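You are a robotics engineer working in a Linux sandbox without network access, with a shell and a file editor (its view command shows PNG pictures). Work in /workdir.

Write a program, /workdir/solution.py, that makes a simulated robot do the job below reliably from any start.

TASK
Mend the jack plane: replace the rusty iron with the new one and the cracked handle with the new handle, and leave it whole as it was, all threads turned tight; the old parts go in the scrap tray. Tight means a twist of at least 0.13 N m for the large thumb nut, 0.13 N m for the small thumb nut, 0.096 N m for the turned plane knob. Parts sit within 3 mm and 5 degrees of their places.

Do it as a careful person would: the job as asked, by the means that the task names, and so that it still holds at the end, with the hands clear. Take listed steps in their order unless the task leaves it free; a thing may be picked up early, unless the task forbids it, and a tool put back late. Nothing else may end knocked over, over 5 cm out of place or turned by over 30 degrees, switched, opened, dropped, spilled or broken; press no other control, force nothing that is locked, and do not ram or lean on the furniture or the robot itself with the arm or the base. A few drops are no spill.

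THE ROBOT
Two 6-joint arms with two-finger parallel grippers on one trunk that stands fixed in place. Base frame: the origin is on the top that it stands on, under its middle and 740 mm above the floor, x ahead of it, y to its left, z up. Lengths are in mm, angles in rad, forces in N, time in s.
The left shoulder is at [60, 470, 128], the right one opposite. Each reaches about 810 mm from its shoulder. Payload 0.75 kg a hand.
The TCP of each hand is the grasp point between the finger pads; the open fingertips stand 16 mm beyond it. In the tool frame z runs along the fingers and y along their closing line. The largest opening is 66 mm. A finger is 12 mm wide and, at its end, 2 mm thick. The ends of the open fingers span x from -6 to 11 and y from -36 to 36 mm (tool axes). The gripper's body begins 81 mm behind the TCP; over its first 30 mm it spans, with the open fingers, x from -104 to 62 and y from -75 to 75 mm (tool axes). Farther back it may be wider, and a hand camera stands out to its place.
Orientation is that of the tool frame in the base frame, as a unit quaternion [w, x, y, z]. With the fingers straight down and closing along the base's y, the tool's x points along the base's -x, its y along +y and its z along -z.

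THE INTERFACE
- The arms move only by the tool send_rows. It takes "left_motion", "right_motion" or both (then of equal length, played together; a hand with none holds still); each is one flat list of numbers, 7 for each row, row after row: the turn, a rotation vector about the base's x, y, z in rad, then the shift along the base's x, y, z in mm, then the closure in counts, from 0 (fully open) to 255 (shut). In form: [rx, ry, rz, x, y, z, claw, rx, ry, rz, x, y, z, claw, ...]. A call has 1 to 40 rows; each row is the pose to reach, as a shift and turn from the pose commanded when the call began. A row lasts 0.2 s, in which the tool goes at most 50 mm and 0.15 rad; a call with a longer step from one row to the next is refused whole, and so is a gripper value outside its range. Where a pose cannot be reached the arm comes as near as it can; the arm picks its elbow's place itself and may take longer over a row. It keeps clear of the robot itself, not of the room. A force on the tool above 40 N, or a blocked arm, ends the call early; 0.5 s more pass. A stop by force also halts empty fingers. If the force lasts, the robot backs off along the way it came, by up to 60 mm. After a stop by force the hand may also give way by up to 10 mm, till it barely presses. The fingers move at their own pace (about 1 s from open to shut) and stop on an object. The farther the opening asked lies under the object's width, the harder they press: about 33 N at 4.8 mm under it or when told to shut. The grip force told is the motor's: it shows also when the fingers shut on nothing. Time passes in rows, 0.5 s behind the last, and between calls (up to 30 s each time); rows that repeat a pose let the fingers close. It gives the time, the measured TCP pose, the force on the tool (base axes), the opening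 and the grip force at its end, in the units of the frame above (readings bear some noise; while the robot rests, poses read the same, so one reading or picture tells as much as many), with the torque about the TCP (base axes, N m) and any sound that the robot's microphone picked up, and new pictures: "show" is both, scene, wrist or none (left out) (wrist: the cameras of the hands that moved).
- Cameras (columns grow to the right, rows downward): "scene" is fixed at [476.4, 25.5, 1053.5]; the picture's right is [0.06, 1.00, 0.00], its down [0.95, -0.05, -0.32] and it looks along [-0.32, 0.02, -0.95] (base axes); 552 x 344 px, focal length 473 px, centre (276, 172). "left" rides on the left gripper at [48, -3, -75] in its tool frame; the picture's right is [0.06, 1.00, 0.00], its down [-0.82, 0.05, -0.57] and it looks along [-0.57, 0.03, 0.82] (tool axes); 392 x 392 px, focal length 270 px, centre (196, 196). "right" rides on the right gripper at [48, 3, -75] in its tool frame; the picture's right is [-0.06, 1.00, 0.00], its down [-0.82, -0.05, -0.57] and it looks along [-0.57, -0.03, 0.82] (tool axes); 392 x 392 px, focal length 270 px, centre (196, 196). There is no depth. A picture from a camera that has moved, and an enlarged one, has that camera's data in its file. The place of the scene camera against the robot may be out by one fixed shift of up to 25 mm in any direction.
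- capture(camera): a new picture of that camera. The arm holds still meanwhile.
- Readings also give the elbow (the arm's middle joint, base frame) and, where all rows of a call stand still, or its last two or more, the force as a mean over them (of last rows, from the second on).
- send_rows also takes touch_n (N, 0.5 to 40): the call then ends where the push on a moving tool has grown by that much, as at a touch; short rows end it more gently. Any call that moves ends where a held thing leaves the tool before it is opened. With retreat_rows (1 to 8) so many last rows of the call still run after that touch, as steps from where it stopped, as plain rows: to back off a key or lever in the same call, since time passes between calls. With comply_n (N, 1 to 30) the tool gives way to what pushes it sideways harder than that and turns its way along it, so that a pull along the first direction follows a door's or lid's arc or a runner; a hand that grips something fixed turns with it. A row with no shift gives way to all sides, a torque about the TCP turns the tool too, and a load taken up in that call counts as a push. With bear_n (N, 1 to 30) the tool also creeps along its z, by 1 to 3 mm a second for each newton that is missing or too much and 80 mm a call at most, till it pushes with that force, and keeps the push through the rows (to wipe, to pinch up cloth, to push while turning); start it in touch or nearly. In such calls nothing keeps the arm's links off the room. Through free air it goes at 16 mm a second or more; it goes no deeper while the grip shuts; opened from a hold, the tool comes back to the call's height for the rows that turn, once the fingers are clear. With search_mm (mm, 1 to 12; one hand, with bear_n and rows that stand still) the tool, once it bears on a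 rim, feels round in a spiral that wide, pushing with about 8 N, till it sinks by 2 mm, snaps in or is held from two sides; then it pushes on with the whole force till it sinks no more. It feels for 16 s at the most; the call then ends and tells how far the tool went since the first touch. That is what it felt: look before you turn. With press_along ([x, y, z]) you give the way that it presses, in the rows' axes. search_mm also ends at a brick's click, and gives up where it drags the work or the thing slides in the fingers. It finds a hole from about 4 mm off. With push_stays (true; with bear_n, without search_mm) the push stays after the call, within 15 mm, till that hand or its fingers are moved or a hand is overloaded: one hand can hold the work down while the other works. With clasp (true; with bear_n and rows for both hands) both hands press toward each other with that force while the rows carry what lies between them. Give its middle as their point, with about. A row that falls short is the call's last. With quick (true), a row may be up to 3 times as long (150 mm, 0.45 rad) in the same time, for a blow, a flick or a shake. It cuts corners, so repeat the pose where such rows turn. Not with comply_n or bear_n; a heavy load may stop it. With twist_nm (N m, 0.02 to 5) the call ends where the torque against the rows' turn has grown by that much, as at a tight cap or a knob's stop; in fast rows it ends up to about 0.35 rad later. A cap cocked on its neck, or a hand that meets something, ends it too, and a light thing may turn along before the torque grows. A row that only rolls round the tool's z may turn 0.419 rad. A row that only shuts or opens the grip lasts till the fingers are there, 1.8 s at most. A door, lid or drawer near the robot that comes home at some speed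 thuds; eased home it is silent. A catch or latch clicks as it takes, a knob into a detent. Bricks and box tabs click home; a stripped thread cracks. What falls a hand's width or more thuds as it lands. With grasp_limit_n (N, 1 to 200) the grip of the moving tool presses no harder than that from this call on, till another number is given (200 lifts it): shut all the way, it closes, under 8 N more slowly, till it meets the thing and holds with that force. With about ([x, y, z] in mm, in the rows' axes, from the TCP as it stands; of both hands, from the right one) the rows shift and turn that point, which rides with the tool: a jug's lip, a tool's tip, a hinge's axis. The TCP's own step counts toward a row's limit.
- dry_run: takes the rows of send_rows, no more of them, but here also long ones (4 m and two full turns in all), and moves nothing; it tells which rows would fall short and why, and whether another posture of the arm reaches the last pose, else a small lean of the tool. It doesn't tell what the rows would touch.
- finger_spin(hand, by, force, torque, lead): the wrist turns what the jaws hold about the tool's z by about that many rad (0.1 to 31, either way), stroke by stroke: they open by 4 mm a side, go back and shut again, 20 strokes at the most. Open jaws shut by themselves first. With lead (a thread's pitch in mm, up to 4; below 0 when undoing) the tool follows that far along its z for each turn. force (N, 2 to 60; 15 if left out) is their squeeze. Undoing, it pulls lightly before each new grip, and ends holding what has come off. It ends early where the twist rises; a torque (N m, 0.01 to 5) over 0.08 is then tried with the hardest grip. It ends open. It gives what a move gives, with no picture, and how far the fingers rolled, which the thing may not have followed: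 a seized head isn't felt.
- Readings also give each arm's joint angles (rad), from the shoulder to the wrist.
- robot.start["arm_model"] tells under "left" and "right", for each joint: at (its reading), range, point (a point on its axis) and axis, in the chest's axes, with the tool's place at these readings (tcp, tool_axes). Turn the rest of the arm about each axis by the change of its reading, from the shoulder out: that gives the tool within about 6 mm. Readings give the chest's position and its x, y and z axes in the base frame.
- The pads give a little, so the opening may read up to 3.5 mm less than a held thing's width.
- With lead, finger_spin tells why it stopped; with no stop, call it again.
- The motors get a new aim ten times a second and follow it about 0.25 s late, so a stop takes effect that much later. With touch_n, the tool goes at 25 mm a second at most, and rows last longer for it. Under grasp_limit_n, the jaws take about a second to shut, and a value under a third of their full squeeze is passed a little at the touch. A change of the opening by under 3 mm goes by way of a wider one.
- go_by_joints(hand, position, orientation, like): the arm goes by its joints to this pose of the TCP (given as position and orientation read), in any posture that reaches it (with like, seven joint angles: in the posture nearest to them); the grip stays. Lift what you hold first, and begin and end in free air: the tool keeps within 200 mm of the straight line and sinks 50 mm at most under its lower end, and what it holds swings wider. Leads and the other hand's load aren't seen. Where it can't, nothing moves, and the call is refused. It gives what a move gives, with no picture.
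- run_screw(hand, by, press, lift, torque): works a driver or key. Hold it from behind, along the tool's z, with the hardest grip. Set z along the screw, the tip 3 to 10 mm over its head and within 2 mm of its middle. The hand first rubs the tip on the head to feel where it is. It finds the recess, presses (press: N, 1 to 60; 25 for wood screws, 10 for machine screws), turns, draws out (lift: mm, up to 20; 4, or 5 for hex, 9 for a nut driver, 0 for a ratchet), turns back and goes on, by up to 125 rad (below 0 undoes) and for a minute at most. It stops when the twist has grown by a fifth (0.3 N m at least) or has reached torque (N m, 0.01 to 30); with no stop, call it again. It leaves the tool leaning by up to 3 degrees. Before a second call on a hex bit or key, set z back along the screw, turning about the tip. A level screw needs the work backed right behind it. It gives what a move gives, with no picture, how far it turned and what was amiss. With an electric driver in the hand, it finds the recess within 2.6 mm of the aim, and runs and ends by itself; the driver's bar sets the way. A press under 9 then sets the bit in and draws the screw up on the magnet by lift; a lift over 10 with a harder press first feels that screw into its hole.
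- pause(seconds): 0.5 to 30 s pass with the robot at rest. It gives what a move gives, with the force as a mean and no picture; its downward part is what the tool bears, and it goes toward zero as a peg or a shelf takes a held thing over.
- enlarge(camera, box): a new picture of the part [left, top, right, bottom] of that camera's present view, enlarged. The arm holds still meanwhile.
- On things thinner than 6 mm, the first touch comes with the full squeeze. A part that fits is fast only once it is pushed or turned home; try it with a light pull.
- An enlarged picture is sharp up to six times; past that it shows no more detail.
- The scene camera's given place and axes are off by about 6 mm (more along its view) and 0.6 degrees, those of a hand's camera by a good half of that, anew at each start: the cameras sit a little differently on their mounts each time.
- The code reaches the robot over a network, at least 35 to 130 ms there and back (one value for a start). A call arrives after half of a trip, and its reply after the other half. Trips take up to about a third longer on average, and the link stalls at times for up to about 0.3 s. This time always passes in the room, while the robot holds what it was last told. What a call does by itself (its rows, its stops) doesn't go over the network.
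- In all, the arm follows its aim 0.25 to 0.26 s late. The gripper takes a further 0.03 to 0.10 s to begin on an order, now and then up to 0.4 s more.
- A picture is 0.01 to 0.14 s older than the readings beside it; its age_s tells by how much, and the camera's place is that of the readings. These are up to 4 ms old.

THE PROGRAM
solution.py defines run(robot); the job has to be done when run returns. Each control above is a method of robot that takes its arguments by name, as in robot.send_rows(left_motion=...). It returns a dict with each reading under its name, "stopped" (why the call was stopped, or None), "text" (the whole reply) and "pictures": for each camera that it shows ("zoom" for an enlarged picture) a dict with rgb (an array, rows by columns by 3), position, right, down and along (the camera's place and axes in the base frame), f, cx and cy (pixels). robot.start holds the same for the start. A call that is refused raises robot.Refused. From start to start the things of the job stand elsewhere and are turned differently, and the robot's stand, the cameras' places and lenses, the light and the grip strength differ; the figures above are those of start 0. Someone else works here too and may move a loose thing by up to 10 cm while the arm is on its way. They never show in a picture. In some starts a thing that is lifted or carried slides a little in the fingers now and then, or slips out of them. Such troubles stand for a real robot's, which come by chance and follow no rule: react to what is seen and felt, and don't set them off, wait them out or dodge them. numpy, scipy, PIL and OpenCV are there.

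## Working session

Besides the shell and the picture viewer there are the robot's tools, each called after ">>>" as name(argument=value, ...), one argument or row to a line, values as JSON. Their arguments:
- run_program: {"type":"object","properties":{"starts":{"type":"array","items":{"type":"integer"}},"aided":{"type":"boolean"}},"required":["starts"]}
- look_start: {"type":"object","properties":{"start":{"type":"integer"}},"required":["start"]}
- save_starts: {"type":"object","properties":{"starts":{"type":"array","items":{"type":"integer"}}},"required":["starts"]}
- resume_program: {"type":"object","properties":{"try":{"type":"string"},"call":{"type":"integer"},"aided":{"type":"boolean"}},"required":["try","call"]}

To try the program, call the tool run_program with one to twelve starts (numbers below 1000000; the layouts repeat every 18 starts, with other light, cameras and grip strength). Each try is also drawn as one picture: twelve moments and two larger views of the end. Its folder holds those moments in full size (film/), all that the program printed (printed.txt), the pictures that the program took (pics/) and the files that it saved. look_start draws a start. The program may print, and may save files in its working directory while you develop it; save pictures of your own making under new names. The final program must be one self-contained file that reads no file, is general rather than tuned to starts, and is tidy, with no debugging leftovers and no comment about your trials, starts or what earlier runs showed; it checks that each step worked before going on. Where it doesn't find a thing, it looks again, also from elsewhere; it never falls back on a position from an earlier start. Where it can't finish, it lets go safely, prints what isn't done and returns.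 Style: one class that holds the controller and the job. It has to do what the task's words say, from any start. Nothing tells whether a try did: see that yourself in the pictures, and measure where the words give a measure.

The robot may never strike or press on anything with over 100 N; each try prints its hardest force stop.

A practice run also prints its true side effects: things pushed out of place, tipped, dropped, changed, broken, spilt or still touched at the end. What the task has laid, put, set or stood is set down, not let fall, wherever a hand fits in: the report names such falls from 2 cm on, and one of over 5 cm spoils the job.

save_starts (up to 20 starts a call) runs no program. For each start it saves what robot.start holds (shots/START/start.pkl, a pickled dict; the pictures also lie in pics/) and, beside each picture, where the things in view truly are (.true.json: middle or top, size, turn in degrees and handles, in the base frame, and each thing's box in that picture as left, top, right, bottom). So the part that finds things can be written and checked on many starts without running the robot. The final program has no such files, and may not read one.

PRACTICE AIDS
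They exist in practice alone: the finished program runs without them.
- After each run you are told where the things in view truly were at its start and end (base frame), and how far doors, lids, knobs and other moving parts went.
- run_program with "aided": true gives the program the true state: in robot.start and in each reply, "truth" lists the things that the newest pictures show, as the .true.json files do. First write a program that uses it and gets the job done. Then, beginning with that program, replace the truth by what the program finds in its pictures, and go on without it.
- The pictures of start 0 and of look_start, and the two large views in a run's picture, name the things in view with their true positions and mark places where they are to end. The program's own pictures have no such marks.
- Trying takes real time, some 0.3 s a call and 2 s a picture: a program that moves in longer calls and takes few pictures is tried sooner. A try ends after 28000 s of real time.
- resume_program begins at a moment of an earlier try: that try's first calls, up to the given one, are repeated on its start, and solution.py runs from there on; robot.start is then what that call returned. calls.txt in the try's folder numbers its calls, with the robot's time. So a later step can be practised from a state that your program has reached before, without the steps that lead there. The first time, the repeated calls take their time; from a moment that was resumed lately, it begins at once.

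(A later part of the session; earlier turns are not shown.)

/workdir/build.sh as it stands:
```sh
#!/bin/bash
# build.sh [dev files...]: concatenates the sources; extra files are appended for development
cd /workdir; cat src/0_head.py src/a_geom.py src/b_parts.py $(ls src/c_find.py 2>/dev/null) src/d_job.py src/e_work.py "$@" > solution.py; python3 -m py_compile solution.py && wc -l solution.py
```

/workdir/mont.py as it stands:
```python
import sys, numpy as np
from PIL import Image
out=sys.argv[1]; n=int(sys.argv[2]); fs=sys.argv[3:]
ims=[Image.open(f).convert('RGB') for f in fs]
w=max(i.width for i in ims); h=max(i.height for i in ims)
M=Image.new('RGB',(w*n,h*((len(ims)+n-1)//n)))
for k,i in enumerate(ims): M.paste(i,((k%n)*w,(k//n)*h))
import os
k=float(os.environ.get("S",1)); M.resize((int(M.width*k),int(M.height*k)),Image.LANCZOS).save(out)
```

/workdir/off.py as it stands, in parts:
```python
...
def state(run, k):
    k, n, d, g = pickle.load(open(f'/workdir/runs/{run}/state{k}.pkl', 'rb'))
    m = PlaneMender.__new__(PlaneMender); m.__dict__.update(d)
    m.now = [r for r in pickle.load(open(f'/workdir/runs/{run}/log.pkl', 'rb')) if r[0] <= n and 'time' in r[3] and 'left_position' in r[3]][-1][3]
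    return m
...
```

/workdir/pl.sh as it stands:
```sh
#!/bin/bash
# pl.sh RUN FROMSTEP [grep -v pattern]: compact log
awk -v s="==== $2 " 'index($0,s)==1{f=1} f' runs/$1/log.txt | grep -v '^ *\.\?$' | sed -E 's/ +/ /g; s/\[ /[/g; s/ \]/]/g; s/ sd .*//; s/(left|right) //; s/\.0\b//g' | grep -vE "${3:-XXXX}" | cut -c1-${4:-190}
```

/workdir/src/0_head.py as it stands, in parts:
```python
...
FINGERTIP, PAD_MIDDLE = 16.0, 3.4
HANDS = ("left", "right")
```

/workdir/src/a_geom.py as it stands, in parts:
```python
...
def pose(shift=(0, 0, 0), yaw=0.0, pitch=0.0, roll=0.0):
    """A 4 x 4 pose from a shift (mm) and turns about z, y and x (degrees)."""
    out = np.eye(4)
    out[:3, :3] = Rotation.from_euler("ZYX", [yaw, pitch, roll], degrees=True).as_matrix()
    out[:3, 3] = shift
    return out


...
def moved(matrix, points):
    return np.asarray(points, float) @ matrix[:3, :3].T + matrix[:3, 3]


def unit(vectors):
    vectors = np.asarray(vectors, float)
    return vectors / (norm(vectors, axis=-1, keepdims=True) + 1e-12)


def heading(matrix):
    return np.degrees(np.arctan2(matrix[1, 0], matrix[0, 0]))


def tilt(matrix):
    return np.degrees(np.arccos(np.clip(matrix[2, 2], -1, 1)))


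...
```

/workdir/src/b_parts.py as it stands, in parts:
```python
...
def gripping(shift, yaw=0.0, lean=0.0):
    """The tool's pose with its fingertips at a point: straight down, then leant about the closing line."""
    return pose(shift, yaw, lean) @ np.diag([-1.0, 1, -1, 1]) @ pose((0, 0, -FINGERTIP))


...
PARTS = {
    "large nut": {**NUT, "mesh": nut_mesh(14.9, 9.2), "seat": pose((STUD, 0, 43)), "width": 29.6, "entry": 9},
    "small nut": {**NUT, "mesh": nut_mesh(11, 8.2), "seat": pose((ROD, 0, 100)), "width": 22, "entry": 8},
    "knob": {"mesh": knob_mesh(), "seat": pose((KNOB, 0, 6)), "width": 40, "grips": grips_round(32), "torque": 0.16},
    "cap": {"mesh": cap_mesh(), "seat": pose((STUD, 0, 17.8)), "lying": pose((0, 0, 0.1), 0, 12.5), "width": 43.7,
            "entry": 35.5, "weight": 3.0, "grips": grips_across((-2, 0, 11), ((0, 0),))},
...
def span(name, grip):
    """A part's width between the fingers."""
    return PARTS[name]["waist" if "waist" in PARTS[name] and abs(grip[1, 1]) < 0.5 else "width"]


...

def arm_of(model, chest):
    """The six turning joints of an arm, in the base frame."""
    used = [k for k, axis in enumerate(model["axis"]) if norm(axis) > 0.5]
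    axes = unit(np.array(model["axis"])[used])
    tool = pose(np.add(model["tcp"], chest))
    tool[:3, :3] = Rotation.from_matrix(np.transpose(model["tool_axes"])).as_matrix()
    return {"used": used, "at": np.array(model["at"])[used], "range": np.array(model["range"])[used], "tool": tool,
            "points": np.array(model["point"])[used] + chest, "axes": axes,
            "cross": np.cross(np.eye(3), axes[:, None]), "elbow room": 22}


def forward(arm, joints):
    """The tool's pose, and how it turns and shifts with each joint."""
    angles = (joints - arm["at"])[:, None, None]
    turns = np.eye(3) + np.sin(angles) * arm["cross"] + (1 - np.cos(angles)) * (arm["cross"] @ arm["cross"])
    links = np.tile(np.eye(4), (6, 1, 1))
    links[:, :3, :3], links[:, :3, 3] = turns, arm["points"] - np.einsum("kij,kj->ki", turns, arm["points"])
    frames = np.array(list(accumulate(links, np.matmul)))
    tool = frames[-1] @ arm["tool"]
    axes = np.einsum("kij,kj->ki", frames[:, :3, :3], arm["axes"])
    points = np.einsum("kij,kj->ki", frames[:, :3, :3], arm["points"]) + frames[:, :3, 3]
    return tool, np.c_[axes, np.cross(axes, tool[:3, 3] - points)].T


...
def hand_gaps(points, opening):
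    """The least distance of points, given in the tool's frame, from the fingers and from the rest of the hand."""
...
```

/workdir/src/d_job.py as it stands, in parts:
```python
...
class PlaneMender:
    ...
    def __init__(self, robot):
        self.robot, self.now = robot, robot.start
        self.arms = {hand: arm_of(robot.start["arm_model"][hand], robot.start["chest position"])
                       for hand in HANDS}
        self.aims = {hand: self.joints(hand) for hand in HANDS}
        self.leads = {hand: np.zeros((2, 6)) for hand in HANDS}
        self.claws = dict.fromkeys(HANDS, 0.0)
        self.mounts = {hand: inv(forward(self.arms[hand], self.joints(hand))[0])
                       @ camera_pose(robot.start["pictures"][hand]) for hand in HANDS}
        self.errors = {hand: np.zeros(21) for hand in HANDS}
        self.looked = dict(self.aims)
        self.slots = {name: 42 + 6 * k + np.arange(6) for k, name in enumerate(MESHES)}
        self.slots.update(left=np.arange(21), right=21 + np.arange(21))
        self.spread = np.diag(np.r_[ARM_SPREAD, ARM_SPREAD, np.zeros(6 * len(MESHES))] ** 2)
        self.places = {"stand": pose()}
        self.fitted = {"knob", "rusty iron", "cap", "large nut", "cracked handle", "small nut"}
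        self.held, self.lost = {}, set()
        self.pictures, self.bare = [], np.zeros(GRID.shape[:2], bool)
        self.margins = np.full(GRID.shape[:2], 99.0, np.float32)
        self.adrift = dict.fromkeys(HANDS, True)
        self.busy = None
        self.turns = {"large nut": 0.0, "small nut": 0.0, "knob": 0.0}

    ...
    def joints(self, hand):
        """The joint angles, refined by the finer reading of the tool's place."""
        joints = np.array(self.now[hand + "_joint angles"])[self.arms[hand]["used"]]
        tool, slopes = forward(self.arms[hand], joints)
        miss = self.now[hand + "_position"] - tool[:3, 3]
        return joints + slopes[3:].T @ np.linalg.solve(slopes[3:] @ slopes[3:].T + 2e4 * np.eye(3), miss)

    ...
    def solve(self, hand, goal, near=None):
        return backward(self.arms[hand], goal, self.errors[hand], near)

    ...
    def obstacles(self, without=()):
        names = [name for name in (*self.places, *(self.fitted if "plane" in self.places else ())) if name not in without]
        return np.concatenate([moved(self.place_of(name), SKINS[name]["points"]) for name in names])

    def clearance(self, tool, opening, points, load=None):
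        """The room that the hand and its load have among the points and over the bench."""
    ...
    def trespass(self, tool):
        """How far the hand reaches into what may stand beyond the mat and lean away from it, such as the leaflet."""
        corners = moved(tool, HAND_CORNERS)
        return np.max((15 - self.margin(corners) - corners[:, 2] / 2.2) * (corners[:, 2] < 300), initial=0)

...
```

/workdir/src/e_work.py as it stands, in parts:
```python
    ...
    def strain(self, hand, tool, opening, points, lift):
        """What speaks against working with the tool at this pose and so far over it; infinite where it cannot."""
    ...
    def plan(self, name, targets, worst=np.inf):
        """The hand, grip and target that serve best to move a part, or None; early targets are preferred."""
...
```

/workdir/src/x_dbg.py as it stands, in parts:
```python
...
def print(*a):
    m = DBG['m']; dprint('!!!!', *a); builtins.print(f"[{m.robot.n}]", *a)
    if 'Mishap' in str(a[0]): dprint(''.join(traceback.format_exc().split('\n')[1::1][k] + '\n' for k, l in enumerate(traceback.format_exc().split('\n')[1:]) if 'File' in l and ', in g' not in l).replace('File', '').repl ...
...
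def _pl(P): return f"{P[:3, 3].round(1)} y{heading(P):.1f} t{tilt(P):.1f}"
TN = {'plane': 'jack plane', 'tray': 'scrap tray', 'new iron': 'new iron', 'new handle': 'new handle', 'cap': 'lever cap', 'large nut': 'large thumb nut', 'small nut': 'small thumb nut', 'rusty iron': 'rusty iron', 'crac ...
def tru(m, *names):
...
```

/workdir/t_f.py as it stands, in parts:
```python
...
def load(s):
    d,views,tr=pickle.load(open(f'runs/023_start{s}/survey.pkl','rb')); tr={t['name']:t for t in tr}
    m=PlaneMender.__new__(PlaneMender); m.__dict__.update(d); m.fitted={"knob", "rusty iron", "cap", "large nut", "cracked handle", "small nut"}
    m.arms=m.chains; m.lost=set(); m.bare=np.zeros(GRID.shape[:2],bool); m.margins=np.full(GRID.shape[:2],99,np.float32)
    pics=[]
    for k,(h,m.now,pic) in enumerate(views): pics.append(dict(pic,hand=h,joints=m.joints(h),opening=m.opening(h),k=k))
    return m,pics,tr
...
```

View /workdir/runs/024_start72/film.png

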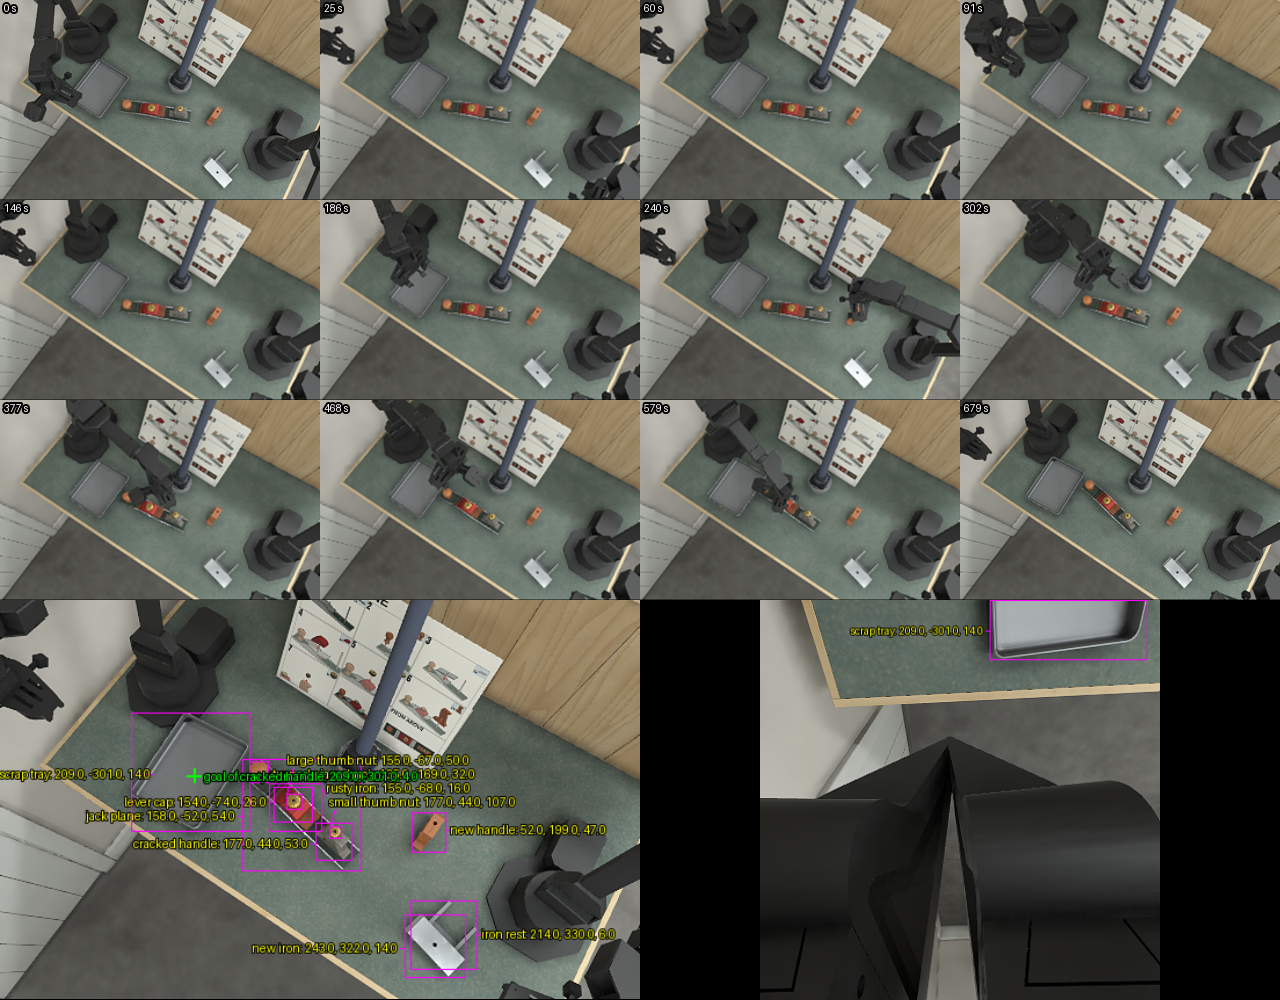

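```bash
cd /workdir; python3 - <<'E'
import pickle,numpy as np
L=pickle.load(open('runs/024_start72/log.pkl','rb'))
for n,k,kw,r in L:
    if 84<=n<=99 or 116<=n<=121: print(n,k,len(kw.get('right_motion',[]))//7,r['time'],r['right_joint angles'],r['right_gripper_width'],r['right_torque'],[ (t['yaw'],t['centre']) for t in r.get('truth',[]) if t['name'] in('jack plane','large thumb nut')])
E
```

```text
84 send_rows 0 260.8 [0.155, -0.333, 0.0, 1.609, 0.014, 1.845, 0.225] 42.7 [-0.03, -0.01, 0.0] [(113.0, [164.0, -20.0, 54.0]), (113.0, [171.0, -35.0, 50.0])]
85 send_rows 24 266.2 [1.328, 0.333, 0.0, 1.421, 0.01, 1.365, 1.742] 42.7 [-0.01, 0.0, -0.02] [(113.0, [164.0, -20.0, 54.0]), (113.0, [171.0, -35.0, 50.0])]
86 send_rows 1 267.0 [1.328, 0.333, 0.0, 1.421, 0.01, 1.365, 1.742] 42.7 [0.02, -0.05, 0.0] [(113.0, [164.0, -20.0, 54.0]), (113.0, [171.0, -35.0, 50.0])]
87 send_rows 8 269.4 [1.321, 0.358, 0.0, 1.506, 0.005, 1.26, 1.74] 42.7 [-0.06, -0.03, -0.01] [(113.0, [164.0, -20.0, 54.0]), (113.0, [171.0, -35.0, 50.0])]
88 send_rows 1 270.1 [1.323, 0.358, 0.0, 1.508, 0.005, 1.258, 1.74] 42.7 [-0.02, 0.05, 0.02] [(113.0, [164.0, -20.0, 54.0]), (113.0, [171.0, -35.0, 50.0])]
89 send_rows 9 272.7 [1.326, 0.407, 0.0, 1.56, 0.002, 1.161, 1.744] 42.7 [-0.03, 0.0, -0.02] [(113.0, [164.0, -20.0, 54.0]), (113.0, [171.0, -35.0, 50.0])]
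90 send_rows 1 273.5 [1.326, 0.407, 0.0, 1.56, 0.003, 1.161, 1.744] 42.7 [-0.05, 0.0, 0.0] [(113.0, [164.0, -20.0, 54.0]), (113.0, [171.0, -35.0, 50.0])]
91 send_rows 4 275.0 [1.326, 0.407, 0.0, 1.56, 0.003, 1.161, 1.737] 42.7 [0.03, -0.02, 0.01] [(113.0, [164.0, -20.0, 54.0]), (113.0, [171.0, -35.0, 50.0])]
92 send_rows 4 276.4 [1.326, 0.407, 0.0, 1.56, 0.003, 1.161, 1.737] 42.7 [0.02, -0.02, -0.03] [(113.0, [164.0, -20.0, 54.0]), (113.0, [171.0, -35.0, 50.0])]
93 send_rows 4 277.8 [1.326, 0.407, 0.0, 1.562, 0.003, 1.161, 1.737] 42.7 [0.03, -0.04, 0.0] [(113.0, [164.0, -20.0, 54.0]), (113.0, [171.0, -35.0, 50.0])]
94 send_rows 1 278.9 [1.326, 0.407, 0.0, 1.562, 0.003, 1.162, 1.737] 28.3 [0.02, -0.01, -0.03] [(113.0, [164.0, -20.0, 54.0]), (113.0, [171.0, -34.0, 50.0])]
95 send_rows 6 280.7 [1.33, 0.407, 0.0, 1.56, 0.003, 1.169, 2.89] 28.4 [0.3, -0.03, 0.15] [(105.0, [165.0, -23.0, 54.0]), (68.0, [169.0, -39.0, 50.0])]
96 send_rows 1 282.2 [1.33, 0.407, 0.0, 1.555, 0.003, 1.176, 2.894] 42.3 [0.01, 0.0, 0.02] [(105.0, [165.0, -23.0, 54.0]), (68.0, [169.0, -39.0, 50.0])]
97 send_rows 19 286.6 [1.326, 0.407, 0.0, 1.56, 0.002, 1.164, -2.897] 42.3 [0.08, -0.03, 0.0] [(105.0, [165.0, -23.0, 54.0]), (68.0, [169.0, -39.0, 50.0])]
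98 send_rows 1 287.4 [1.326, 0.407, 0.0, 1.56, 0.002, 1.164, -2.897] 42.3 [0.01, -0.03, -0.03] [(105.0, [165.0, -23.0, 54.0]), (68.0, [169.0, -39.0, 50.0])]
99 send_rows 10 291.0 [1.328, 0.346, 0.0, 1.464, 0.0, 1.33, -2.897] 42.3 [-0.04, 0.01, 0.01] [(105.0, [165.0, -23.0, 54.0]), (68.0, [169.0, -39.0, 50.0])]
116 send_rows 1 332.8 [1.33, 0.391, 0.0, 1.576, -0.003, 1.164, 2.026] 43.0 [0.01, -0.03, 0.01] [(105.0, [165.0, -23.0, 54.0]), (68.0, [169.0, -39.0, 50.0])]
117 send_rows 4 334.4 [1.328, 0.394, 0.0, 1.58, 0.0, 1.159, 2.019] 43.0 [0.05, 0.03, -0.05] [(105.0, [165.0, -23.0, 54.0]), (68.0, [169.0, -39.0, 50.0])]
118 send_rows 1 335.6 [1.328, 0.394, 0.0, 1.58, 0.0, 1.159, 2.019] 27.9 [-0.02, 0.01, 0.01] [(105.0, [165.0, -23.0, 54.0]), (68.0, [169.0, -39.0, 50.0])]
119 send_rows 5 337.1 [1.333, 0.394, 0.0, 1.578, 0.0, 1.162, 2.873] 27.1 [0.15, 0.04, 0.36] [(96.0, [166.0, -30.0, 54.0]), (53.0, [168.0, -46.0, 50.0])]
120 send_rows 1 338.1 [1.332, 0.394, 0.0, 1.578, 0.0, 1.164, 2.89] 42.3 [0.07, 0.0, -0.01] [(96.0, [166.0, -30.0, 54.0]), (53.0, [168.0, -46.0, 50.0])]
121 send_rows 19 342.5 [1.33, 0.393, 0.0, 1.576, -0.002, 1.166, -2.897] 42.3 [0.07, 0.01, 0.03] [(97.0, [169.0, -29.0, 54.0]), (54.0, [170.0, -44.0, 50.0])]
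```

```bash
cd /workdir; grep -n "degrees(joints\[5\]\|degrees(angle\|arctan2(out\|joints\[5\] = " src_v1/*.py src/*.py; python3 - <<'E'
from off import *
m=state('024_start72',3)
for h in HANDS:
    a=m.arms[h]; print(h,a['axes'].round(2).tolist(),a['at'],a['range'].tolist())
    g=gripping((200,0,100))
    for y in (0,30): print(m.solve(h,g@pose(yaw=y)))
E
python3 -c "
import pickle
for s in (0,2,72,74):
    d=pickle.load(open(f'/workdir/shots/{s}/start.pkl','rb')); print(s,d['arm_model']['right']['axis'],d['right_joint angles'],d['right_position'])"
```

```text
src_v1/b_parts.py:178:        joints = np.array([-np.arctan2(out[1], out[0]), 0.2, 1.5, 0, 1.4, 0])
src_v1/b_parts.py:179:        joints[5] = -np.radians(heading(inv(forward(chain, joints)[0]) @ goal))
src_v1/b_parts.py:187:            joints[5] = (joints[5] + np.pi) % (2 * np.pi) - np.pi
src_v1/e_work.py:252:                return grip @ pose(yaw=yaw + np.degrees(joints[5] - angle))
src/b_parts.py:203:        joints = np.array([-np.arctan2(out[1], out[0]), 0.2, 1.5, 0, 1.4, 0])
src/b_parts.py:204:        joints[5] = -np.radians(heading(inv(forward(arm, joints)[0]) @ goal))
src/b_parts.py:212:            joints[5] = (joints[5] + np.pi) % (2 * np.pi) - np.pi
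src/e_work.py:258:                return grip @ pose(yaw=yaw + np.degrees(joints[5] - angle))
left [[0.0, 0.0, -1.0], [0.0, 1.0, 0.0], [0.0, 1.0, 0.0], [-1.0, 0.0, -0.07], [0.0, 1.0, 0.0], [0.01, -0.0, 1.0]] [ 0.   -0.07  1.56 -0.    1.65  0.  ] [[-3.05433, 3.05433], [-1.81514, 1.22173], [0.03491, 3.10669], [-3.05433, 3.05433], [-1.8326, 2.19911], [-3.05433, 3.05433]]
[1.26 0.49 1.24 0.05 1.42 1.31]
[1.26 0.48 1.24 0.05 1.42 0.78]
right [[0.0, 0.0, 1.0], [-0.62, 0.78, 0.0], [-0.62, 0.78, 0.0], [0.78, 0.62, 0.1], [-0.62, 0.78, -0.0], [-0.01, -0.01, -1.0]] [ 0.67 -0.03  1.5  -0.    1.68  0.66] [[-3.05433, 3.05433], [-1.81514, 1.22173], [0.03491, 3.10669], [-3.05433, 3.05433], [-1.8326, 2.19911], [-3.05433, 3.05433]]
[1.29 0.48 1.25 0.01 1.4  1.36]
[1.29 0.47 1.25 0.01 1.39 1.88]
0 [[0.0, 0.0, 1.0], [-0.5485, 0.8362, 0.0], [0.0, 0.0, 0.0], [-0.5485, 0.8362, 0.0], [0.831, 0.5451, 0.1112], [-0.5484, 0.8362, -0.0008], [-0.0084, -0.0065, -0.9999]] [0.581, 0.038, 0.0, 1.421, 0.0, 1.693, 0.579] [367.3, -268.8, 259.1]
2 [[0.0, 0.0, 1.0], [-0.8631, 0.505, 0.0], [0.0, 0.0, 0.0], [-0.8631, 0.505, 0.0], [0.4813, 0.8226, 0.3026], [-0.8631, 0.5051, -0.0003], [-0.0045, -0.0081, -1.0]] [1.042, 0.19, 0.0, 1.073, 0.0, 1.887, 1.042] [261.8, -125.4, 302.3]
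72 [[0.0, 0.0, 1.0], [-0.6207, 0.7841, 0.0], [0.0, 0.0, 0.0], [-0.6207, 0.7841, 0.0], [0.7803, 0.6177, 0.0985], [-0.6206, 0.7841, -0.0002], [-0.0075, -0.0062, -1.0]] [0.67, -0.028, 0.0, 1.499, 0.0, 1.679, 0.663] [333.0, -253.9, 259.2]
74 [[0.0, 0.0, 1.0], [-0.7742, 0.633, 0.0], [0.0, 0.0, 0.0], [-0.7742, 0.633, 0.0], [0.6121, 0.7487, 0.2545], [-0.7741, 0.633, -0.0003], [-0.0061, -0.0079, -1.0]] [0.885, 0.22, 0.0, 1.093, 0.0, 1.838, 0.885] [320.9, -151.4, 284.5]
```

```bash
cd /workdir; python3 - <<'E'
p='src/b_parts.py'; s=open(p).read()
a=s.index('def arm_of'); b=s.index('def forward')
s=s[:a]+'''def arm_of(model, chest):
    """The six turning joints of an arm in the base frame, with the first and the last counted alike on both arms."""
    used = [k for k, axis in enumerate(model["axis"]) if norm(axis) > 0.5]
    axes = unit(np.array(model["axis"])[used])
    tool = pose(np.add(model["tcp"], chest))
    tool[:3, :3] = Rotation.from_matrix(np.transpose(model["tool_axes"])).as_matrix()
    signs = np.sign([-axes[0, 2], 1, 1, 1, 1, -axes[5] @ tool[:3, 2]])
    axes *= signs[:, None]
    return {"used": used, "signs": signs, "at": signs * np.array(model["at"])[used], "tool": tool, "axes": axes,
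            "range": np.sort(signs[:, None] * np.array(model["range"])[used]), "elbow room": 22,
            "points": np.array(model["point"])[used] + chest, "cross": np.cross(np.eye(3), axes[:, None])}


'''+s[b:]
open(p,'w').write(s)
p='src/d_job.py'; s=open(p).read()
s=s.replace('''        joints = np.array(self.now[hand + "_joint angles"])[self.arms[hand]["used"]]
''','''        joints = self.arms[hand]["signs"] * np.array(self.now[hand + "_joint angles"])[self.arms[hand]["used"]]
''')
s=s.replace('''robot.start["chest position"])
                       for hand in HANDS}''','''robot.start["chest position"]) for hand in HANDS}''')
open(p,'w').write(s)
E
./pl.sh 024_start73 1 '^ fit' 170 | head -16; ./pl.sh 024_start74 10 'XXXX' 170 | head -42;  ./pl.sh 024_start77 10 '^ fit' 170 | head -16
```

```text
==== 1 stand_up new handle call 73 t 228 real 18:33:12
[73-73 t228] plan new handle tool tilt 43 -> [180. 305. 0.] y45 t0
[74-76 t240] travel at [247. 220. 88.] miss [0. 0.5 -0.3] [-1. 0.8 -0.3] F [1.1, -0.5, 1.2] w 49.9
[76-77 t241] look new handle new handl [218, 258, 28] -143 89
[77-78 t243] glide at [231. 237. 63.] miss [-0.4 -0.1 -0.1] [-0.9 0.5 3.7] F [0.8, -1.4, -1.4] w 49.9
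[78-78 t243] settle at [231. 237. 63.] miss [-0.4 -0.1 -0.1] [-0.9 0.5 3.7] F [0.8, -1.4, -1.4] w 49.9
[78-79 t244] look new handle new handl [218, 258, 28] -143 89
[79-80 t246] glide at [216. 255. 37.] miss [-0.3 -0. 0.1] [-0.3 1.1 3.3] F [1.1, -2.4, 0] w 49.9
[80-81 t247] look new handle new handl [218, 258, 28] -142 89
[81-84 t251] settle at [216. 254. 37.] miss [-0.3 -0.2 0.1] [0. 0.1 0.3] F [0.2, -0.2, -0.3] w 49.9
!!!! Mishap: the fingers missed the new handle.
 "", line 1623, in attempt
 "", line 1533, in stand_up
 "", line 1385, in lay_out
 "", line 1377, in move
 "", line 1343, in pick
==== 10 scrap cracked handle call 418 t 966.5 real 18:44:24
[418-418 t966] plan cracked handle tool tilt 46 -> [117.3 -191.1 4.] y-179.5 t0.1
[419-421 t981] travel at [180. 138. 108.] miss [-0.1 0.4 -0.2] [-0.8 0.3 0.1] F [-0.6, 1.4, 0] w 49.5
 fit o137 confirm plane share 0.92 step [-0.2 0.5 0.1] [-3.2 -2.2 3.4]
[421-422 t981] look plane jack plan [158, 37, 54] 111 0 | cracked h [124, 128, 53] 111 0
[422-423 t984] glide at [155. 134. 84.] miss [-0.4 0.1 -0.1] [-0.5 -0.2 1.] F [-0.8, 0, -0.5] w 49.5
[423-423 t984] settle at [155. 134. 84.] miss [-0.4 0.1 -0.1] [-0.5 -0.2 1.] F [-0.8, 0, -0.5] w 49.5
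 fit o138 confirm plane share 0.93 step [-0. -0.1 0.2] [0.4 -0.9 -0.6]
[423-424 t984] look plane jack plan [158, 37, 54] 111 0 | cracked h [124, 128, 53] 111 0
[424-425 t987] glide at [131. 131. 60.] miss [0.2 0.6 0.2] [-2.1 -0.5 0.4] F [2.8, 0.3, 0.5] w 49.5
 fit o139 confirm plane share 0.83 step [-0.1 0. 0.3] [0.2 -0.3 -0.7]
[425-426 t987] look plane jack plan [158, 37, 54] 111 0 | cracked h [123, 128, 53] 114 0
[426-433 t997] settle at [130. 131. 60.] miss [-0.2 -0.5 -0.3] [0.1 0.4 1.4] F [0.1, 0.2, -2] w 49.5
!!!! Mishap: the fingers missed the cracked handle.
 "", line 1623, in attempt
 "", line 1542, in scrap
 "", line 1377, in move
 "", line 1343, in pick
 "", line 1310, in close
---- recover cracked handle set()
[435-436 t1002] glide at [170. 137. 96.] miss [-0.2 -0.1 -0.3] [1.2 -0.6 1.4] F [-1.1, 0.9, -0.8] w 51.9
[437-438 t1009] travel at [163. 108. 296.] miss [0. -0.2 0.2] [0.5 0.1 -0.9] F [0.9, -0.6, 0.7] w 65.9
[439-439 t1010] candidates plane [157.4 39.6 -0.1] y111.9 t0.6 TRUE jack plan [157, 36, 54] 111 0
 fit o140 confirm plane share 0.92 step [-0.1 0.2 -0.] [0.4 0. 0.7]
[440-441 t1015] travel at [156. 91. 216.] miss [0.1 -0.1 0.] [2. 1.5 0.] F [1.4, -2.3, 0.3] w 65.9
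 fit o141 confirm plane share 0.93 step [-0.1 0. 0.1] [-1.1 -0.7 -0.5]
[442-443 t1021] travel at [120. 62. 186.] miss [-0.4 -0.3 0.2] [1.9 -0.8 1.5] F [0.8, 3.3, -2.5] w 65.9
 fit o142 confirm plane share 0.81 step [-0.4 0.1 -0.] [-0.1 -1.4 -1.6]
[444-445 t1027] travel at [124. 22. 166.] miss [0. -0.2 -0.] [0.1 0.4 2.] F [0.6, -4.8, 2] w 65.9
 fit o143 confirm plane share 0.79 step [-0.1 -0.1 0.1] [-1.1 -0.4 0.4]
[439-446 t1028] study plane True [155.5 39. -0.] y111.8 t0 fitted False TRUE jack plan [157, 36, 54] 111 0
[446-446 t1028] plan cracked handle tool tilt 47 -> [117.4 -191.1 4.] y-179.5 t0.1
[447-448 t1036] travel at [178. 140. 110.] miss [0. 0.2 -0.1] [-1.4 -0.9 -0.4] F [0.2, -1.2, 0.1] w 49
 fit o144 confirm plane share 0.69 step [0.1 0.9 0.8] [-5.2 -3.1 5.2]
[448-449 t1037] look plane jack plan [157, 36, 54] 111 0 | cracked h [121, 128, 53] 114 0
[449-450 t1039] glide at [154. 137. 86.] miss [0.2 0.3 0.2] [-0.2 -0.3 0.4] F [0.6, 0.7, 0.6] w 49
[450-450 t1039] settle at [154. 137. 86.] miss [0.2 0.3 0.2] [-0.2 -0.3 0.4] F [0.6, 0.7, 0.6] w 49
 fit o145 confirm plane share 0.64 step [-0.1 0.1 0.2] [0.1 -0.9 -0.5]
 fit o146 confirm plane share 0.66 step [-0.2 0. 0.3] [0.2 -1. -0.2]
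!!!! Mishap: the plane is not where it was.
 "", line 1623, in attempt
 "", line 1542, in scrap
==== 10 scrap cracked handle call 422 t 1035.3 real 18:45:38
[422-422 t1035] plan cracked handle tool tilt 46 -> [120. -188.4 4.] y-179.4 t0.1
[423-424 t1046] travel at [187. 132. 115.] miss [-0.1 0.3 -0.3] [-1.4 1.1 -0.7] F [-0.6, -1.2, -0.4] w 49.4
[424-425 t1047] look plane jack plan [136, 41, 54] 94 0 | cracked h [130, 139, 53] 94 0
[425-426 t1049] glide at [163. 135. 91.] miss [-0.3 0.1 0.1] [-0.2 1.3 2.3] F [-0.4, -1.2, -1.1] w 49.4
[426-426 t1049] settle at [163. 135. 91.] miss [-0.3 0.1 0.1] [-0.2 1.3 2.3] F [-0.4, -1.2, -1.1] w 49.4
[426-427 t1050] look plane jack plan [136, 41, 54] 94 0 | cracked h [130, 139, 53] 94 0
[427-428 t1052] glide at [138. 139. 67.] miss [-0.1 0.3 0.2] [-3.3 0.2 2.4] F [3.3, -1.7, -0.4] w 49.4
[428-429 t1053] look plane jack plan [135, 41, 54] 94 0 | cracked h [127, 138, 53] 97 0
[429-436 t1062] settle at [136. 139. 67.] miss [0.2 -0.1 -0.1] [-0.7 -0.3 0.2] F [0.2, -0.1, -1.5] w 49.3
!!!! Mishap: the fingers missed the cracked handle.
 "", line 1623, in attempt
 "", line 1542, in scrap
 "", line 1377, in move
 "", line 1343, in pick
 "", line 1310, in close
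```

```bash
cd /workdir; python3 - <<'E'
import pickle,numpy as np
for s,ns in ((73,(84,85,119,120)),(74,(433,434)),(77,(436,437,515))):
  L=pickle.load(open(f'runs/024_start{s}/log.pkl','rb'))
  print(s,[(n,r['left_gripper_width'],r['left_grasp_force']) for n,k,kw,r in L if n in ns])
E
cd runs; S=0.5 python3 ../mont.py /tmp/a.png 3 024_start74/o138.jpg 024_start74/o139.jpg 024_start74/o145.jpg $(grep -B1 -m3 "look new handle" 024_start73/log.txt | grep -o 'o[0-9][0-9][0-9]' | sed 's/^/024_start73\//; s/$/.jpg/')
```

```text
73 [(84, 49.9, 0.2), (85, 38.9, 33.2), (119, 49.9, 0.1), (120, 38.9, 32.7)]
74 [(433, 49.5, 0.3), (434, 39.1, 33.0)]
77 [(436, 49.3, 0.1), (437, 38.9, 33.2), (515, 38.5, 31.9)]
```

View /tmp/a.png

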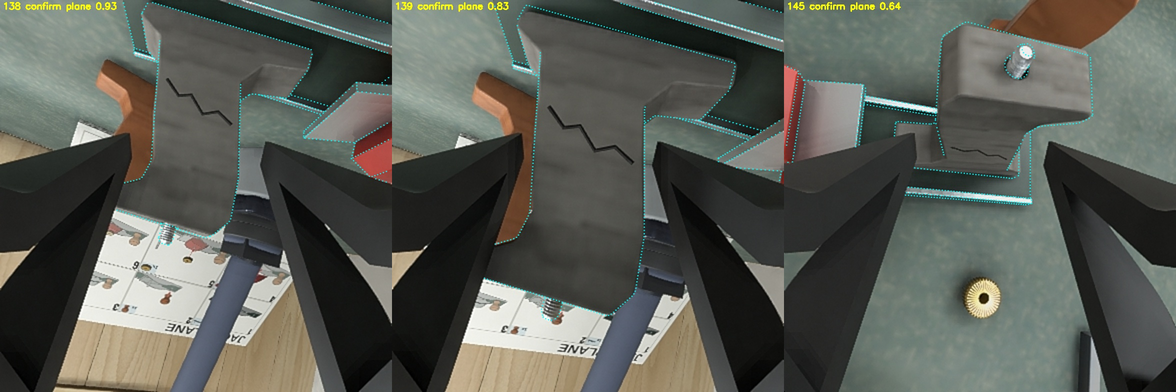

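```bash
cd /workdir; ./build.sh src/x_dbg.py; cat >> off.py <<'E'
def fixarms(m, s):
    d = pickle.load(open(f'/workdir/runs/{s}/log.pkl', 'rb'))
    for h in HANDS:
        a = m.arms[h]
        if 'signs' not in a:
            g = np.sign([-a['axes'][0, 2], 1, 1, 1, 1, -a['axes'][5] @ a['tool'][:3, 2]]); a['signs'] = g; a['axes'] = a['axes'] * g[:, None]; a['at'] = a['at'] * g
            a['cross'] = np.cross(np.eye(3), a['axes'][:, None]); m.errors[h][:6] *= g
def why(m, hand, tool, opening, points, lift):
    j = m.solve(hand, tool)
    if j is None: return 'unreach'
    if m.solve(hand, pose((0, 0, lift)) @ tool, j) is None: return 'nolift'
    back = tool @ pose((0, 0, -70))
    r = [m.clearance(w, opening, points) for w in (tool, (tool + back) / 2, back, pose((0, 0, lift)) @ tool)]
    return f"room {np.round(r, 0)} back {m.solve(hand, back, j) is not None} tres {m.trespass(tool):.0f} j5 {j[5]:.1f} => {m.strain(hand, tool, opening, points, lift):.1f}"
E
python3 - <<'E'
from off import *
m=state('024_start79',6); fixarms(m,'024_start79'); n='new iron'; pts=m.obstacles([n])
print(m.places[n][:3,3],heading(m.places[n]),[m.arms[h]['elbow room'] for h in HANDS], m.places['plane'][:3,3],heading(m.places['plane']))
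for h in ('right',):
  for g,c in PARTS[n]['grips']: print(h,c,why(m,h,m.places[n]@g,60.4,pts,60),'|',why(m,h,m.places['plane']@PARTS[n]['seat']@g,60.4,pts,75))
m=state('024_start87',1); fixarms(m,'024_start87'); n='new handle'; pts=m.obstacles([n])
print(m.places[n].round(2),tilt(m.places[n]))
for k,(g,c) in enumerate(PARTS[n]['grips']):
    T=m.places[n]@g
    if T[2,2]<-.3: print(k,c,T[:3,2].round(2),why(m,'left',T,span(n,g)+13,pts,60), g[2,2].round(2))
E
grep "look new handle\|study new handle" runs/024_start73/log.txt | head -8 | cut -c1-150
```

```text
1741 solution.py
[  35.41 -261.77   14.  ] -114.53138582806473 [22, 150] [136.86  22.19  -0.  ] -100.24197017027097
right 0 room [ 3. 29. 42. 36.] back True tres 0 j5 2.4 => 1.2 | unreach
right 0 room [ 2. 31. 56. 48.] back True tres 0 j5 -0.7 => 1.6 | room [ 6. 29. 40. 39.] back True tres 0 j5 -0.0 => 1.4
right 0.3 room [ 2. 28. 63. 51.] back True tres 0 j5 2.7 => 1.3 | unreach
right 0.3 room [ 1. 28. 63. 51.] back True tres 0 j5 -0.5 => 3.1 | room [ 6. 26. 29. 34.] back False tres 0 j5 -0.0 => inf
right 2 room [ 4. 29. 43. 39.] back True tres 0 j5 2.4 => 1.1 | unreach
right 2 room [ 4. 36. 59. 51.] back True tres 0 j5 -0.7 => 1.2 | room [ 6. 30. 41. 40.] back True tres 0 j5 -0.0 => 1.4
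[[-0.78 -0.26  0.57 63.43]
 [ 0.63 -0.31  0.71 83.27]
 [-0.01  0.91  0.41 10.71]
 [ 0.    0.    0.    1.  ]] 65.91569604246565
0 0 [-0.57 -0.71 -0.41] room [-22. -16.  -9. -17.] back True tres 0 j5 2.0 => inf -1.0
1 0 [-0.57 -0.71 -0.41] room [-22. -16.  -9. -16.] back True tres 0 j5 -1.1 => inf -1.0
2 0.6 [-0.27 -0.88 -0.38] room [-19.  -3.   8.  -7.] back False tres 0 j5 1.6 => inf -0.94
3 0.6 [-0.27 -0.88 -0.38] room [-15.  -7.   4. -15.] back True tres 0 j5 -1.5 => inf -0.94
4 0.6 [-0.8  -0.45 -0.39] room [-16. -10.  -6. -15.] back True tres 1 j5 2.3 => inf -0.94
5 0.6 [-0.8  -0.45 -0.39] room [-20.  -9.  -4. -15.] back True tres 5 j5 -0.9 => inf -0.94
16 3.0 [-0.51 -0.31 -0.8 ] room [-19. -10.   8.   1.] back True tres 0 j5 -1.9 => inf -0.84
17 3.0 [-0.51 -0.31 -0.8 ] room [-20.  -9.   5.   3.] back True tres 0 j5 -1.9 => inf -0.84
18 3.0 [-0.34 -0.16 -0.93] room [-11.  -3.  28.  25.] back True tres 0 j5 -1.5 => inf -0.69
19 3.0 [-0.34 -0.16 -0.93] room [-13.  -0.  31.  27.] back True tres 0 j5 -1.5 => inf -0.69
20 3.0 [-0.14  0.   -0.99] room [-1. 12. 30. 27.] back True tres 0 j5 -1.1 => inf -0.49
21 3.0 [-0.14  0.   -0.99] room [-4. 14. 33. 29.] back True tres 0 j5 -1.1 => inf -0.49
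22 3.0 [ 0.26  0.31 -0.91] room [-24. -26. -31. -26.] back True tres 0 j5 -0.7 => inf -0.0
23 3.0 [ 0.26  0.31 -0.91] room [-21. -26. -31. -21.] back True tres 0 j5 -0.7 => inf -0.0
24 3.0 [ 0.71  0.61 -0.36] room [-46. -42. -22. -46.] back True tres 0 j5 -0.6 => inf 0.69
25 3.0 [ 0.71  0.61 -0.36] room [-47. -43. -26. -45.] back True tres 0 j5 -0.6 => inf 0.69
26 3.0 [ 0.71  0.61 -0.36] room [-46. -42. -31. -46.] back True tres 0 j5 2.6 => inf 0.69
27 3.0 [ 0.71  0.61 -0.36] room [-45. -43. -31. -47.] back True tres 0 j5 2.6 => inf 0.69
28 3.0 [ 0.26  0.31 -0.91] room [  2.  -4. -10.  14.] back True tres 0 j5 2.4 => inf -0.0
29 3.0 [ 0.26  0.31 -0.91] room [-1.  2. -3. 21.] back True tres 0 j5 2.4 => inf -0.0
30 3.0 [-0.14  0.   -0.99] room [-4. 12. 30. 27.] back True tres 0 j5 2.0 => inf -0.49
31 3.0 [-0.14  0.   -0.99] room [-4. 14. 33. 29.] back True tres 0 j5 2.0 => inf -0.49
32 3.0 [-0.34 -0.16 -0.93] room [-17.   9.  28.  25.] back True tres 0 j5 1.7 => inf -0.69
33 3.0 [-0.34 -0.16 -0.93] room [-14.  13.  27.  27.] back True tres 0 j5 1.7 => inf -0.69
34 3.0 [-0.51 -0.31 -0.8 ] room [-21.  -6.   1.  15.] back True tres 0 j5 1.3 => inf -0.84
35 3.0 [-0.51 -0.31 -0.8 ] room [-20.  -7.  -0.  21.] back True tres 0 j5 1.3 => inf -0.84
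```

```bash
cd /workdir/runs; S=0.6 python3 ../mont.py /tmp/a.png 3 $(grep "confirm new handle" 024_start87/log.txt | grep -o 'o[0-9][0-9][0-9]' | sed 's/^/024_start87\//; s/$/.jpg/' | tail -3)
```

```text
(no output)
```

View /tmp/a.png

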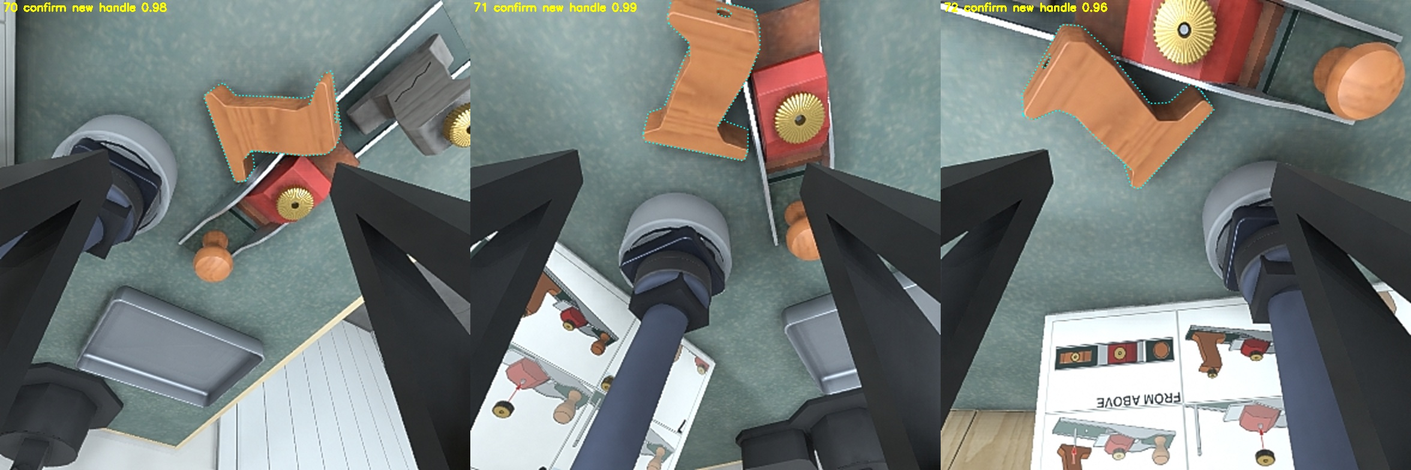

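```bash
cd /workdir; python3 - <<'E'
from off import *
m=state('024_start79',6); fixarms(m,'024_start79'); n='new iron'
print(m.plan(n,[(m.places['plane']@PARTS[n]['seat'],74.5)],3)[0])
m=state('024_start87',1); fixarms(m,'024_start87'); n='new handle'; pts=m.obstacles([n])
for yaw,lean in ((90,-45),(90,-60),(90,-75),(90,-90),(-90,45),(-90,60),(-90,75),(-90,90)):
  out=[]
  for slide in (-14,-7,0,7):
   for depth in (6,0):
    g=pose((2.4, 0, 45), 0, -13.7) @ gripping((0, 0, slide), yaw, lean) @ pose((-PAD_MIDDLE, 0, depth))
    T=m.places[n]@g
    f,b=hand_gaps(moved(inv(T),pts),40.3+11); out.append(f"{f:.0f}/{b:.0f}")
  print(yaw,lean,T[:3,2].round(2),out)
import pickle
L=pickle.load(open('runs/024_start73/log.pkl','rb'))
for n_,k,kw,r in L:
    if n_ in (83,84,85,86,119,120,121): print(n_,r['left_position'],r['left_contact_force'],[(t['centre'],t['yaw'],t['tilt']) for t in r.get('truth',[]) if t['name']=='new handle'])
m=state('024_start73',1);print(m.places['new handle'].round(2))
E
```

```text
right
90 -45 [-0.71 -0.61  0.36] ['-16/-27', '-16/-27', '-16/-26', '-17/-26', '-16/-27', '-16/-25', '-16/-29', '-16/-27']
90 -60 [-0.6  -0.54  0.59] ['-11/-26', '-10/-23', '-12/-24', '-11/-21', '-13/-23', '-13/-19', '-15/-20', '-13/-16']
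90 -75 [-0.44 -0.44  0.78] ['-8/-8', '-7/-5', '-9/-9', '-7/-7', '-10/-11', '-9/-9', '-11/-11', '-9/-7']
90 -90 [-0.26 -0.31  0.91] ['-6/25', '-5/31', '-7/23', '-7/28', '-8/20', '-7/25', '-9/17', '-7/22']
-90 45 [-0.71 -0.61  0.36] ['-15/-18', '-14/-17', '-16/-20', '-14/-19', '-16/-22', '-16/-21', '-16/-24', '-16/-23']
-90 60 [-0.6  -0.54  0.59] ['-10/-16', '-9/-14', '-10/-15', '-9/-15', '-12/-15', '-10/-14', '-12/-16', '-11/-16']
-90 75 [-0.44 -0.44  0.78] ['-8/1', '-7/4', '-7/-2', '-7/2', '-9/-3', '-7/-0', '-9/-6', '-9/-2']
-90 90 [-0.26 -0.31  0.91] ['-4/23', '-2/29', '-7/21', '-6/26', '-7/18', '-7/23', '-8/15', '-7/21']
83 [221.1, 256.3, 36.3] [-0.4, 0.9, -0.2] [([218.0, 258.0, 28.0], -142.0, 89)]
84 [221.3, 255.8, 36.8] [0.2, -0.2, -0.3] [([218.0, 258.0, 28.0], -142.0, 89)]
85 [221.3, 255.9, 36.7] [-0.1, -0.4, -0.2] [([217.0, 258.0, 28.0], -141.0, 89)]
86 [221.1, 255.8, 36.7] [0.9, -1.4, 0.0] [([217.0, 258.0, 28.0], -141.0, 89)]
119 [221.6, 255.0, 36.5] [0.2, -0.9, -1.4] [([217.0, 258.0, 28.0], -141.0, 89)]
120 [221.7, 254.8, 36.6] [0.1, 0.2, 0.7] [([216.0, 257.0, 28.0], -140.0, 89)]
121 [221.8, 254.7, 36.6] [0.4, 0.7, -0.4] [([217.0, 257.0, 28.0], -140.0, 89)]
[[ -0.79   0.12   0.6  188.01]
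 [ -0.59   0.07  -0.8  296.42]
 [ -0.14  -0.99   0.01  27.16]
 [  0.     0.     0.     1.  ]]
```

```bash
cd /workdir; python3 - <<'E'
from off import *
m=state('024_start87',1); fixarms(m,'024_start87'); n='new handle'; pts=m.obstacles([n])
for yaw,lean in ((90,45),(90,60),(90,75),(90,90),(-90,-45),(-90,-60),(-90,-75),(-90,-90)):
  out=[]
  for slide in (-14,-7,0,7):
   for depth in (6,0):
    g=pose((2.4, 0, 45), 0, -13.7) @ gripping((0, 0, slide), yaw, lean) @ pose((-PAD_MIDDLE, 0, depth))
    T=m.places[n]@g
    f,b=hand_gaps(moved(inv(T),pts),40.3+11); out.append(f"{f:.0f}/{b:.0f}")
  print(yaw,lean,T[:3,2].round(2),out)
E
python3 - <<'E'
import json,glob
for s in (15,33,51,69,1,19,37,55):
    t={o['name']:o for o in json.load(open(f'/workdir/shots/{s}/pics/000_scene.true.json'))['things']}
    print(s,t['new handle']['centre'],t['new handle']['yaw'],t['new handle']['tilt'],t['jack plane']['centre'],t['new handle']['size'])
E
```

```text
90 45 [-0.34 -0.16 -0.93] ['-5/-1', '-4/-1', '-4/-4', '-2/-4', '-5/-7', '-4/-5', '-5/-9', '-3/-6']
90 60 [-0.14  0.   -0.99] ['-0/17', '1/19', '-1/17', '0/19', '-2/13', '-0/16', '-5/10', '-2/14']
90 75 [ 0.06  0.16 -0.98] ['4/-13', '6/-12', '2/-6', '4/-6', '0/-0', '3/-0', '-1/7', '-0/7']
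90 90 [ 0.26  0.31 -0.91] ['7/-22', '9/-22', '5/-22', '7/-22', '2/-20', '3/-22', '0/-17', '2/-22']
-90 -45 [-0.34 -0.16 -0.93] ['-6/-17', '-4/-15', '-6/-16', '-4/-12', '-6/-13', '-5/-9', '-5/-10', '-3/-4']
-90 -60 [-0.14  0.   -0.99] ['-3/2', '-1/8', '-3/4', '-1/10', '-4/8', '-2/14', '-5/11', '-2/17']
-90 -75 [ 0.06  0.16 -0.98] ['3/18', '5/18', '0/25', '2/25', '-0/31', '2/31', '-4/36', '-2/38']
-90 -90 [ 0.26  0.31 -0.91] ['5/-7', '8/-7', '3/-0', '6/-1', '1/7', '3/5', '-1/13', '1/12']
15 [91.0, 114.0, 30.0] 141.0 66 [139.0, 92.0, 54.0] [80.0, 24.0, 94.0]
33 [91.0, 114.0, 30.0] 141.0 66 [139.0, 92.0, 54.0] [80.0, 24.0, 94.0]
51 [91.0, 114.0, 30.0] 141.0 66 [139.0, 92.0, 54.0] [80.0, 24.0, 94.0]
69 [91.0, 114.0, 30.0] 141.0 66 [139.0, 92.0, 54.0] [80.0, 24.0, 94.0]
1 [218.0, 258.0, 28.0] -143.0 89 [103.0, 66.0, 54.0] [80.0, 24.0, 94.0]
19 [218.0, 258.0, 28.0] -143.0 89 [103.0, 66.0, 54.0] [80.0, 24.0, 94.0]
37 [218.0, 258.0, 28.0] -143.0 89 [103.0, 66.0, 54.0] [80.0, 24.0, 94.0]
55 [218.0, 258.0, 28.0] -143.0 89 [103.0, 66.0, 54.0] [80.0, 24.0, 94.0]
```

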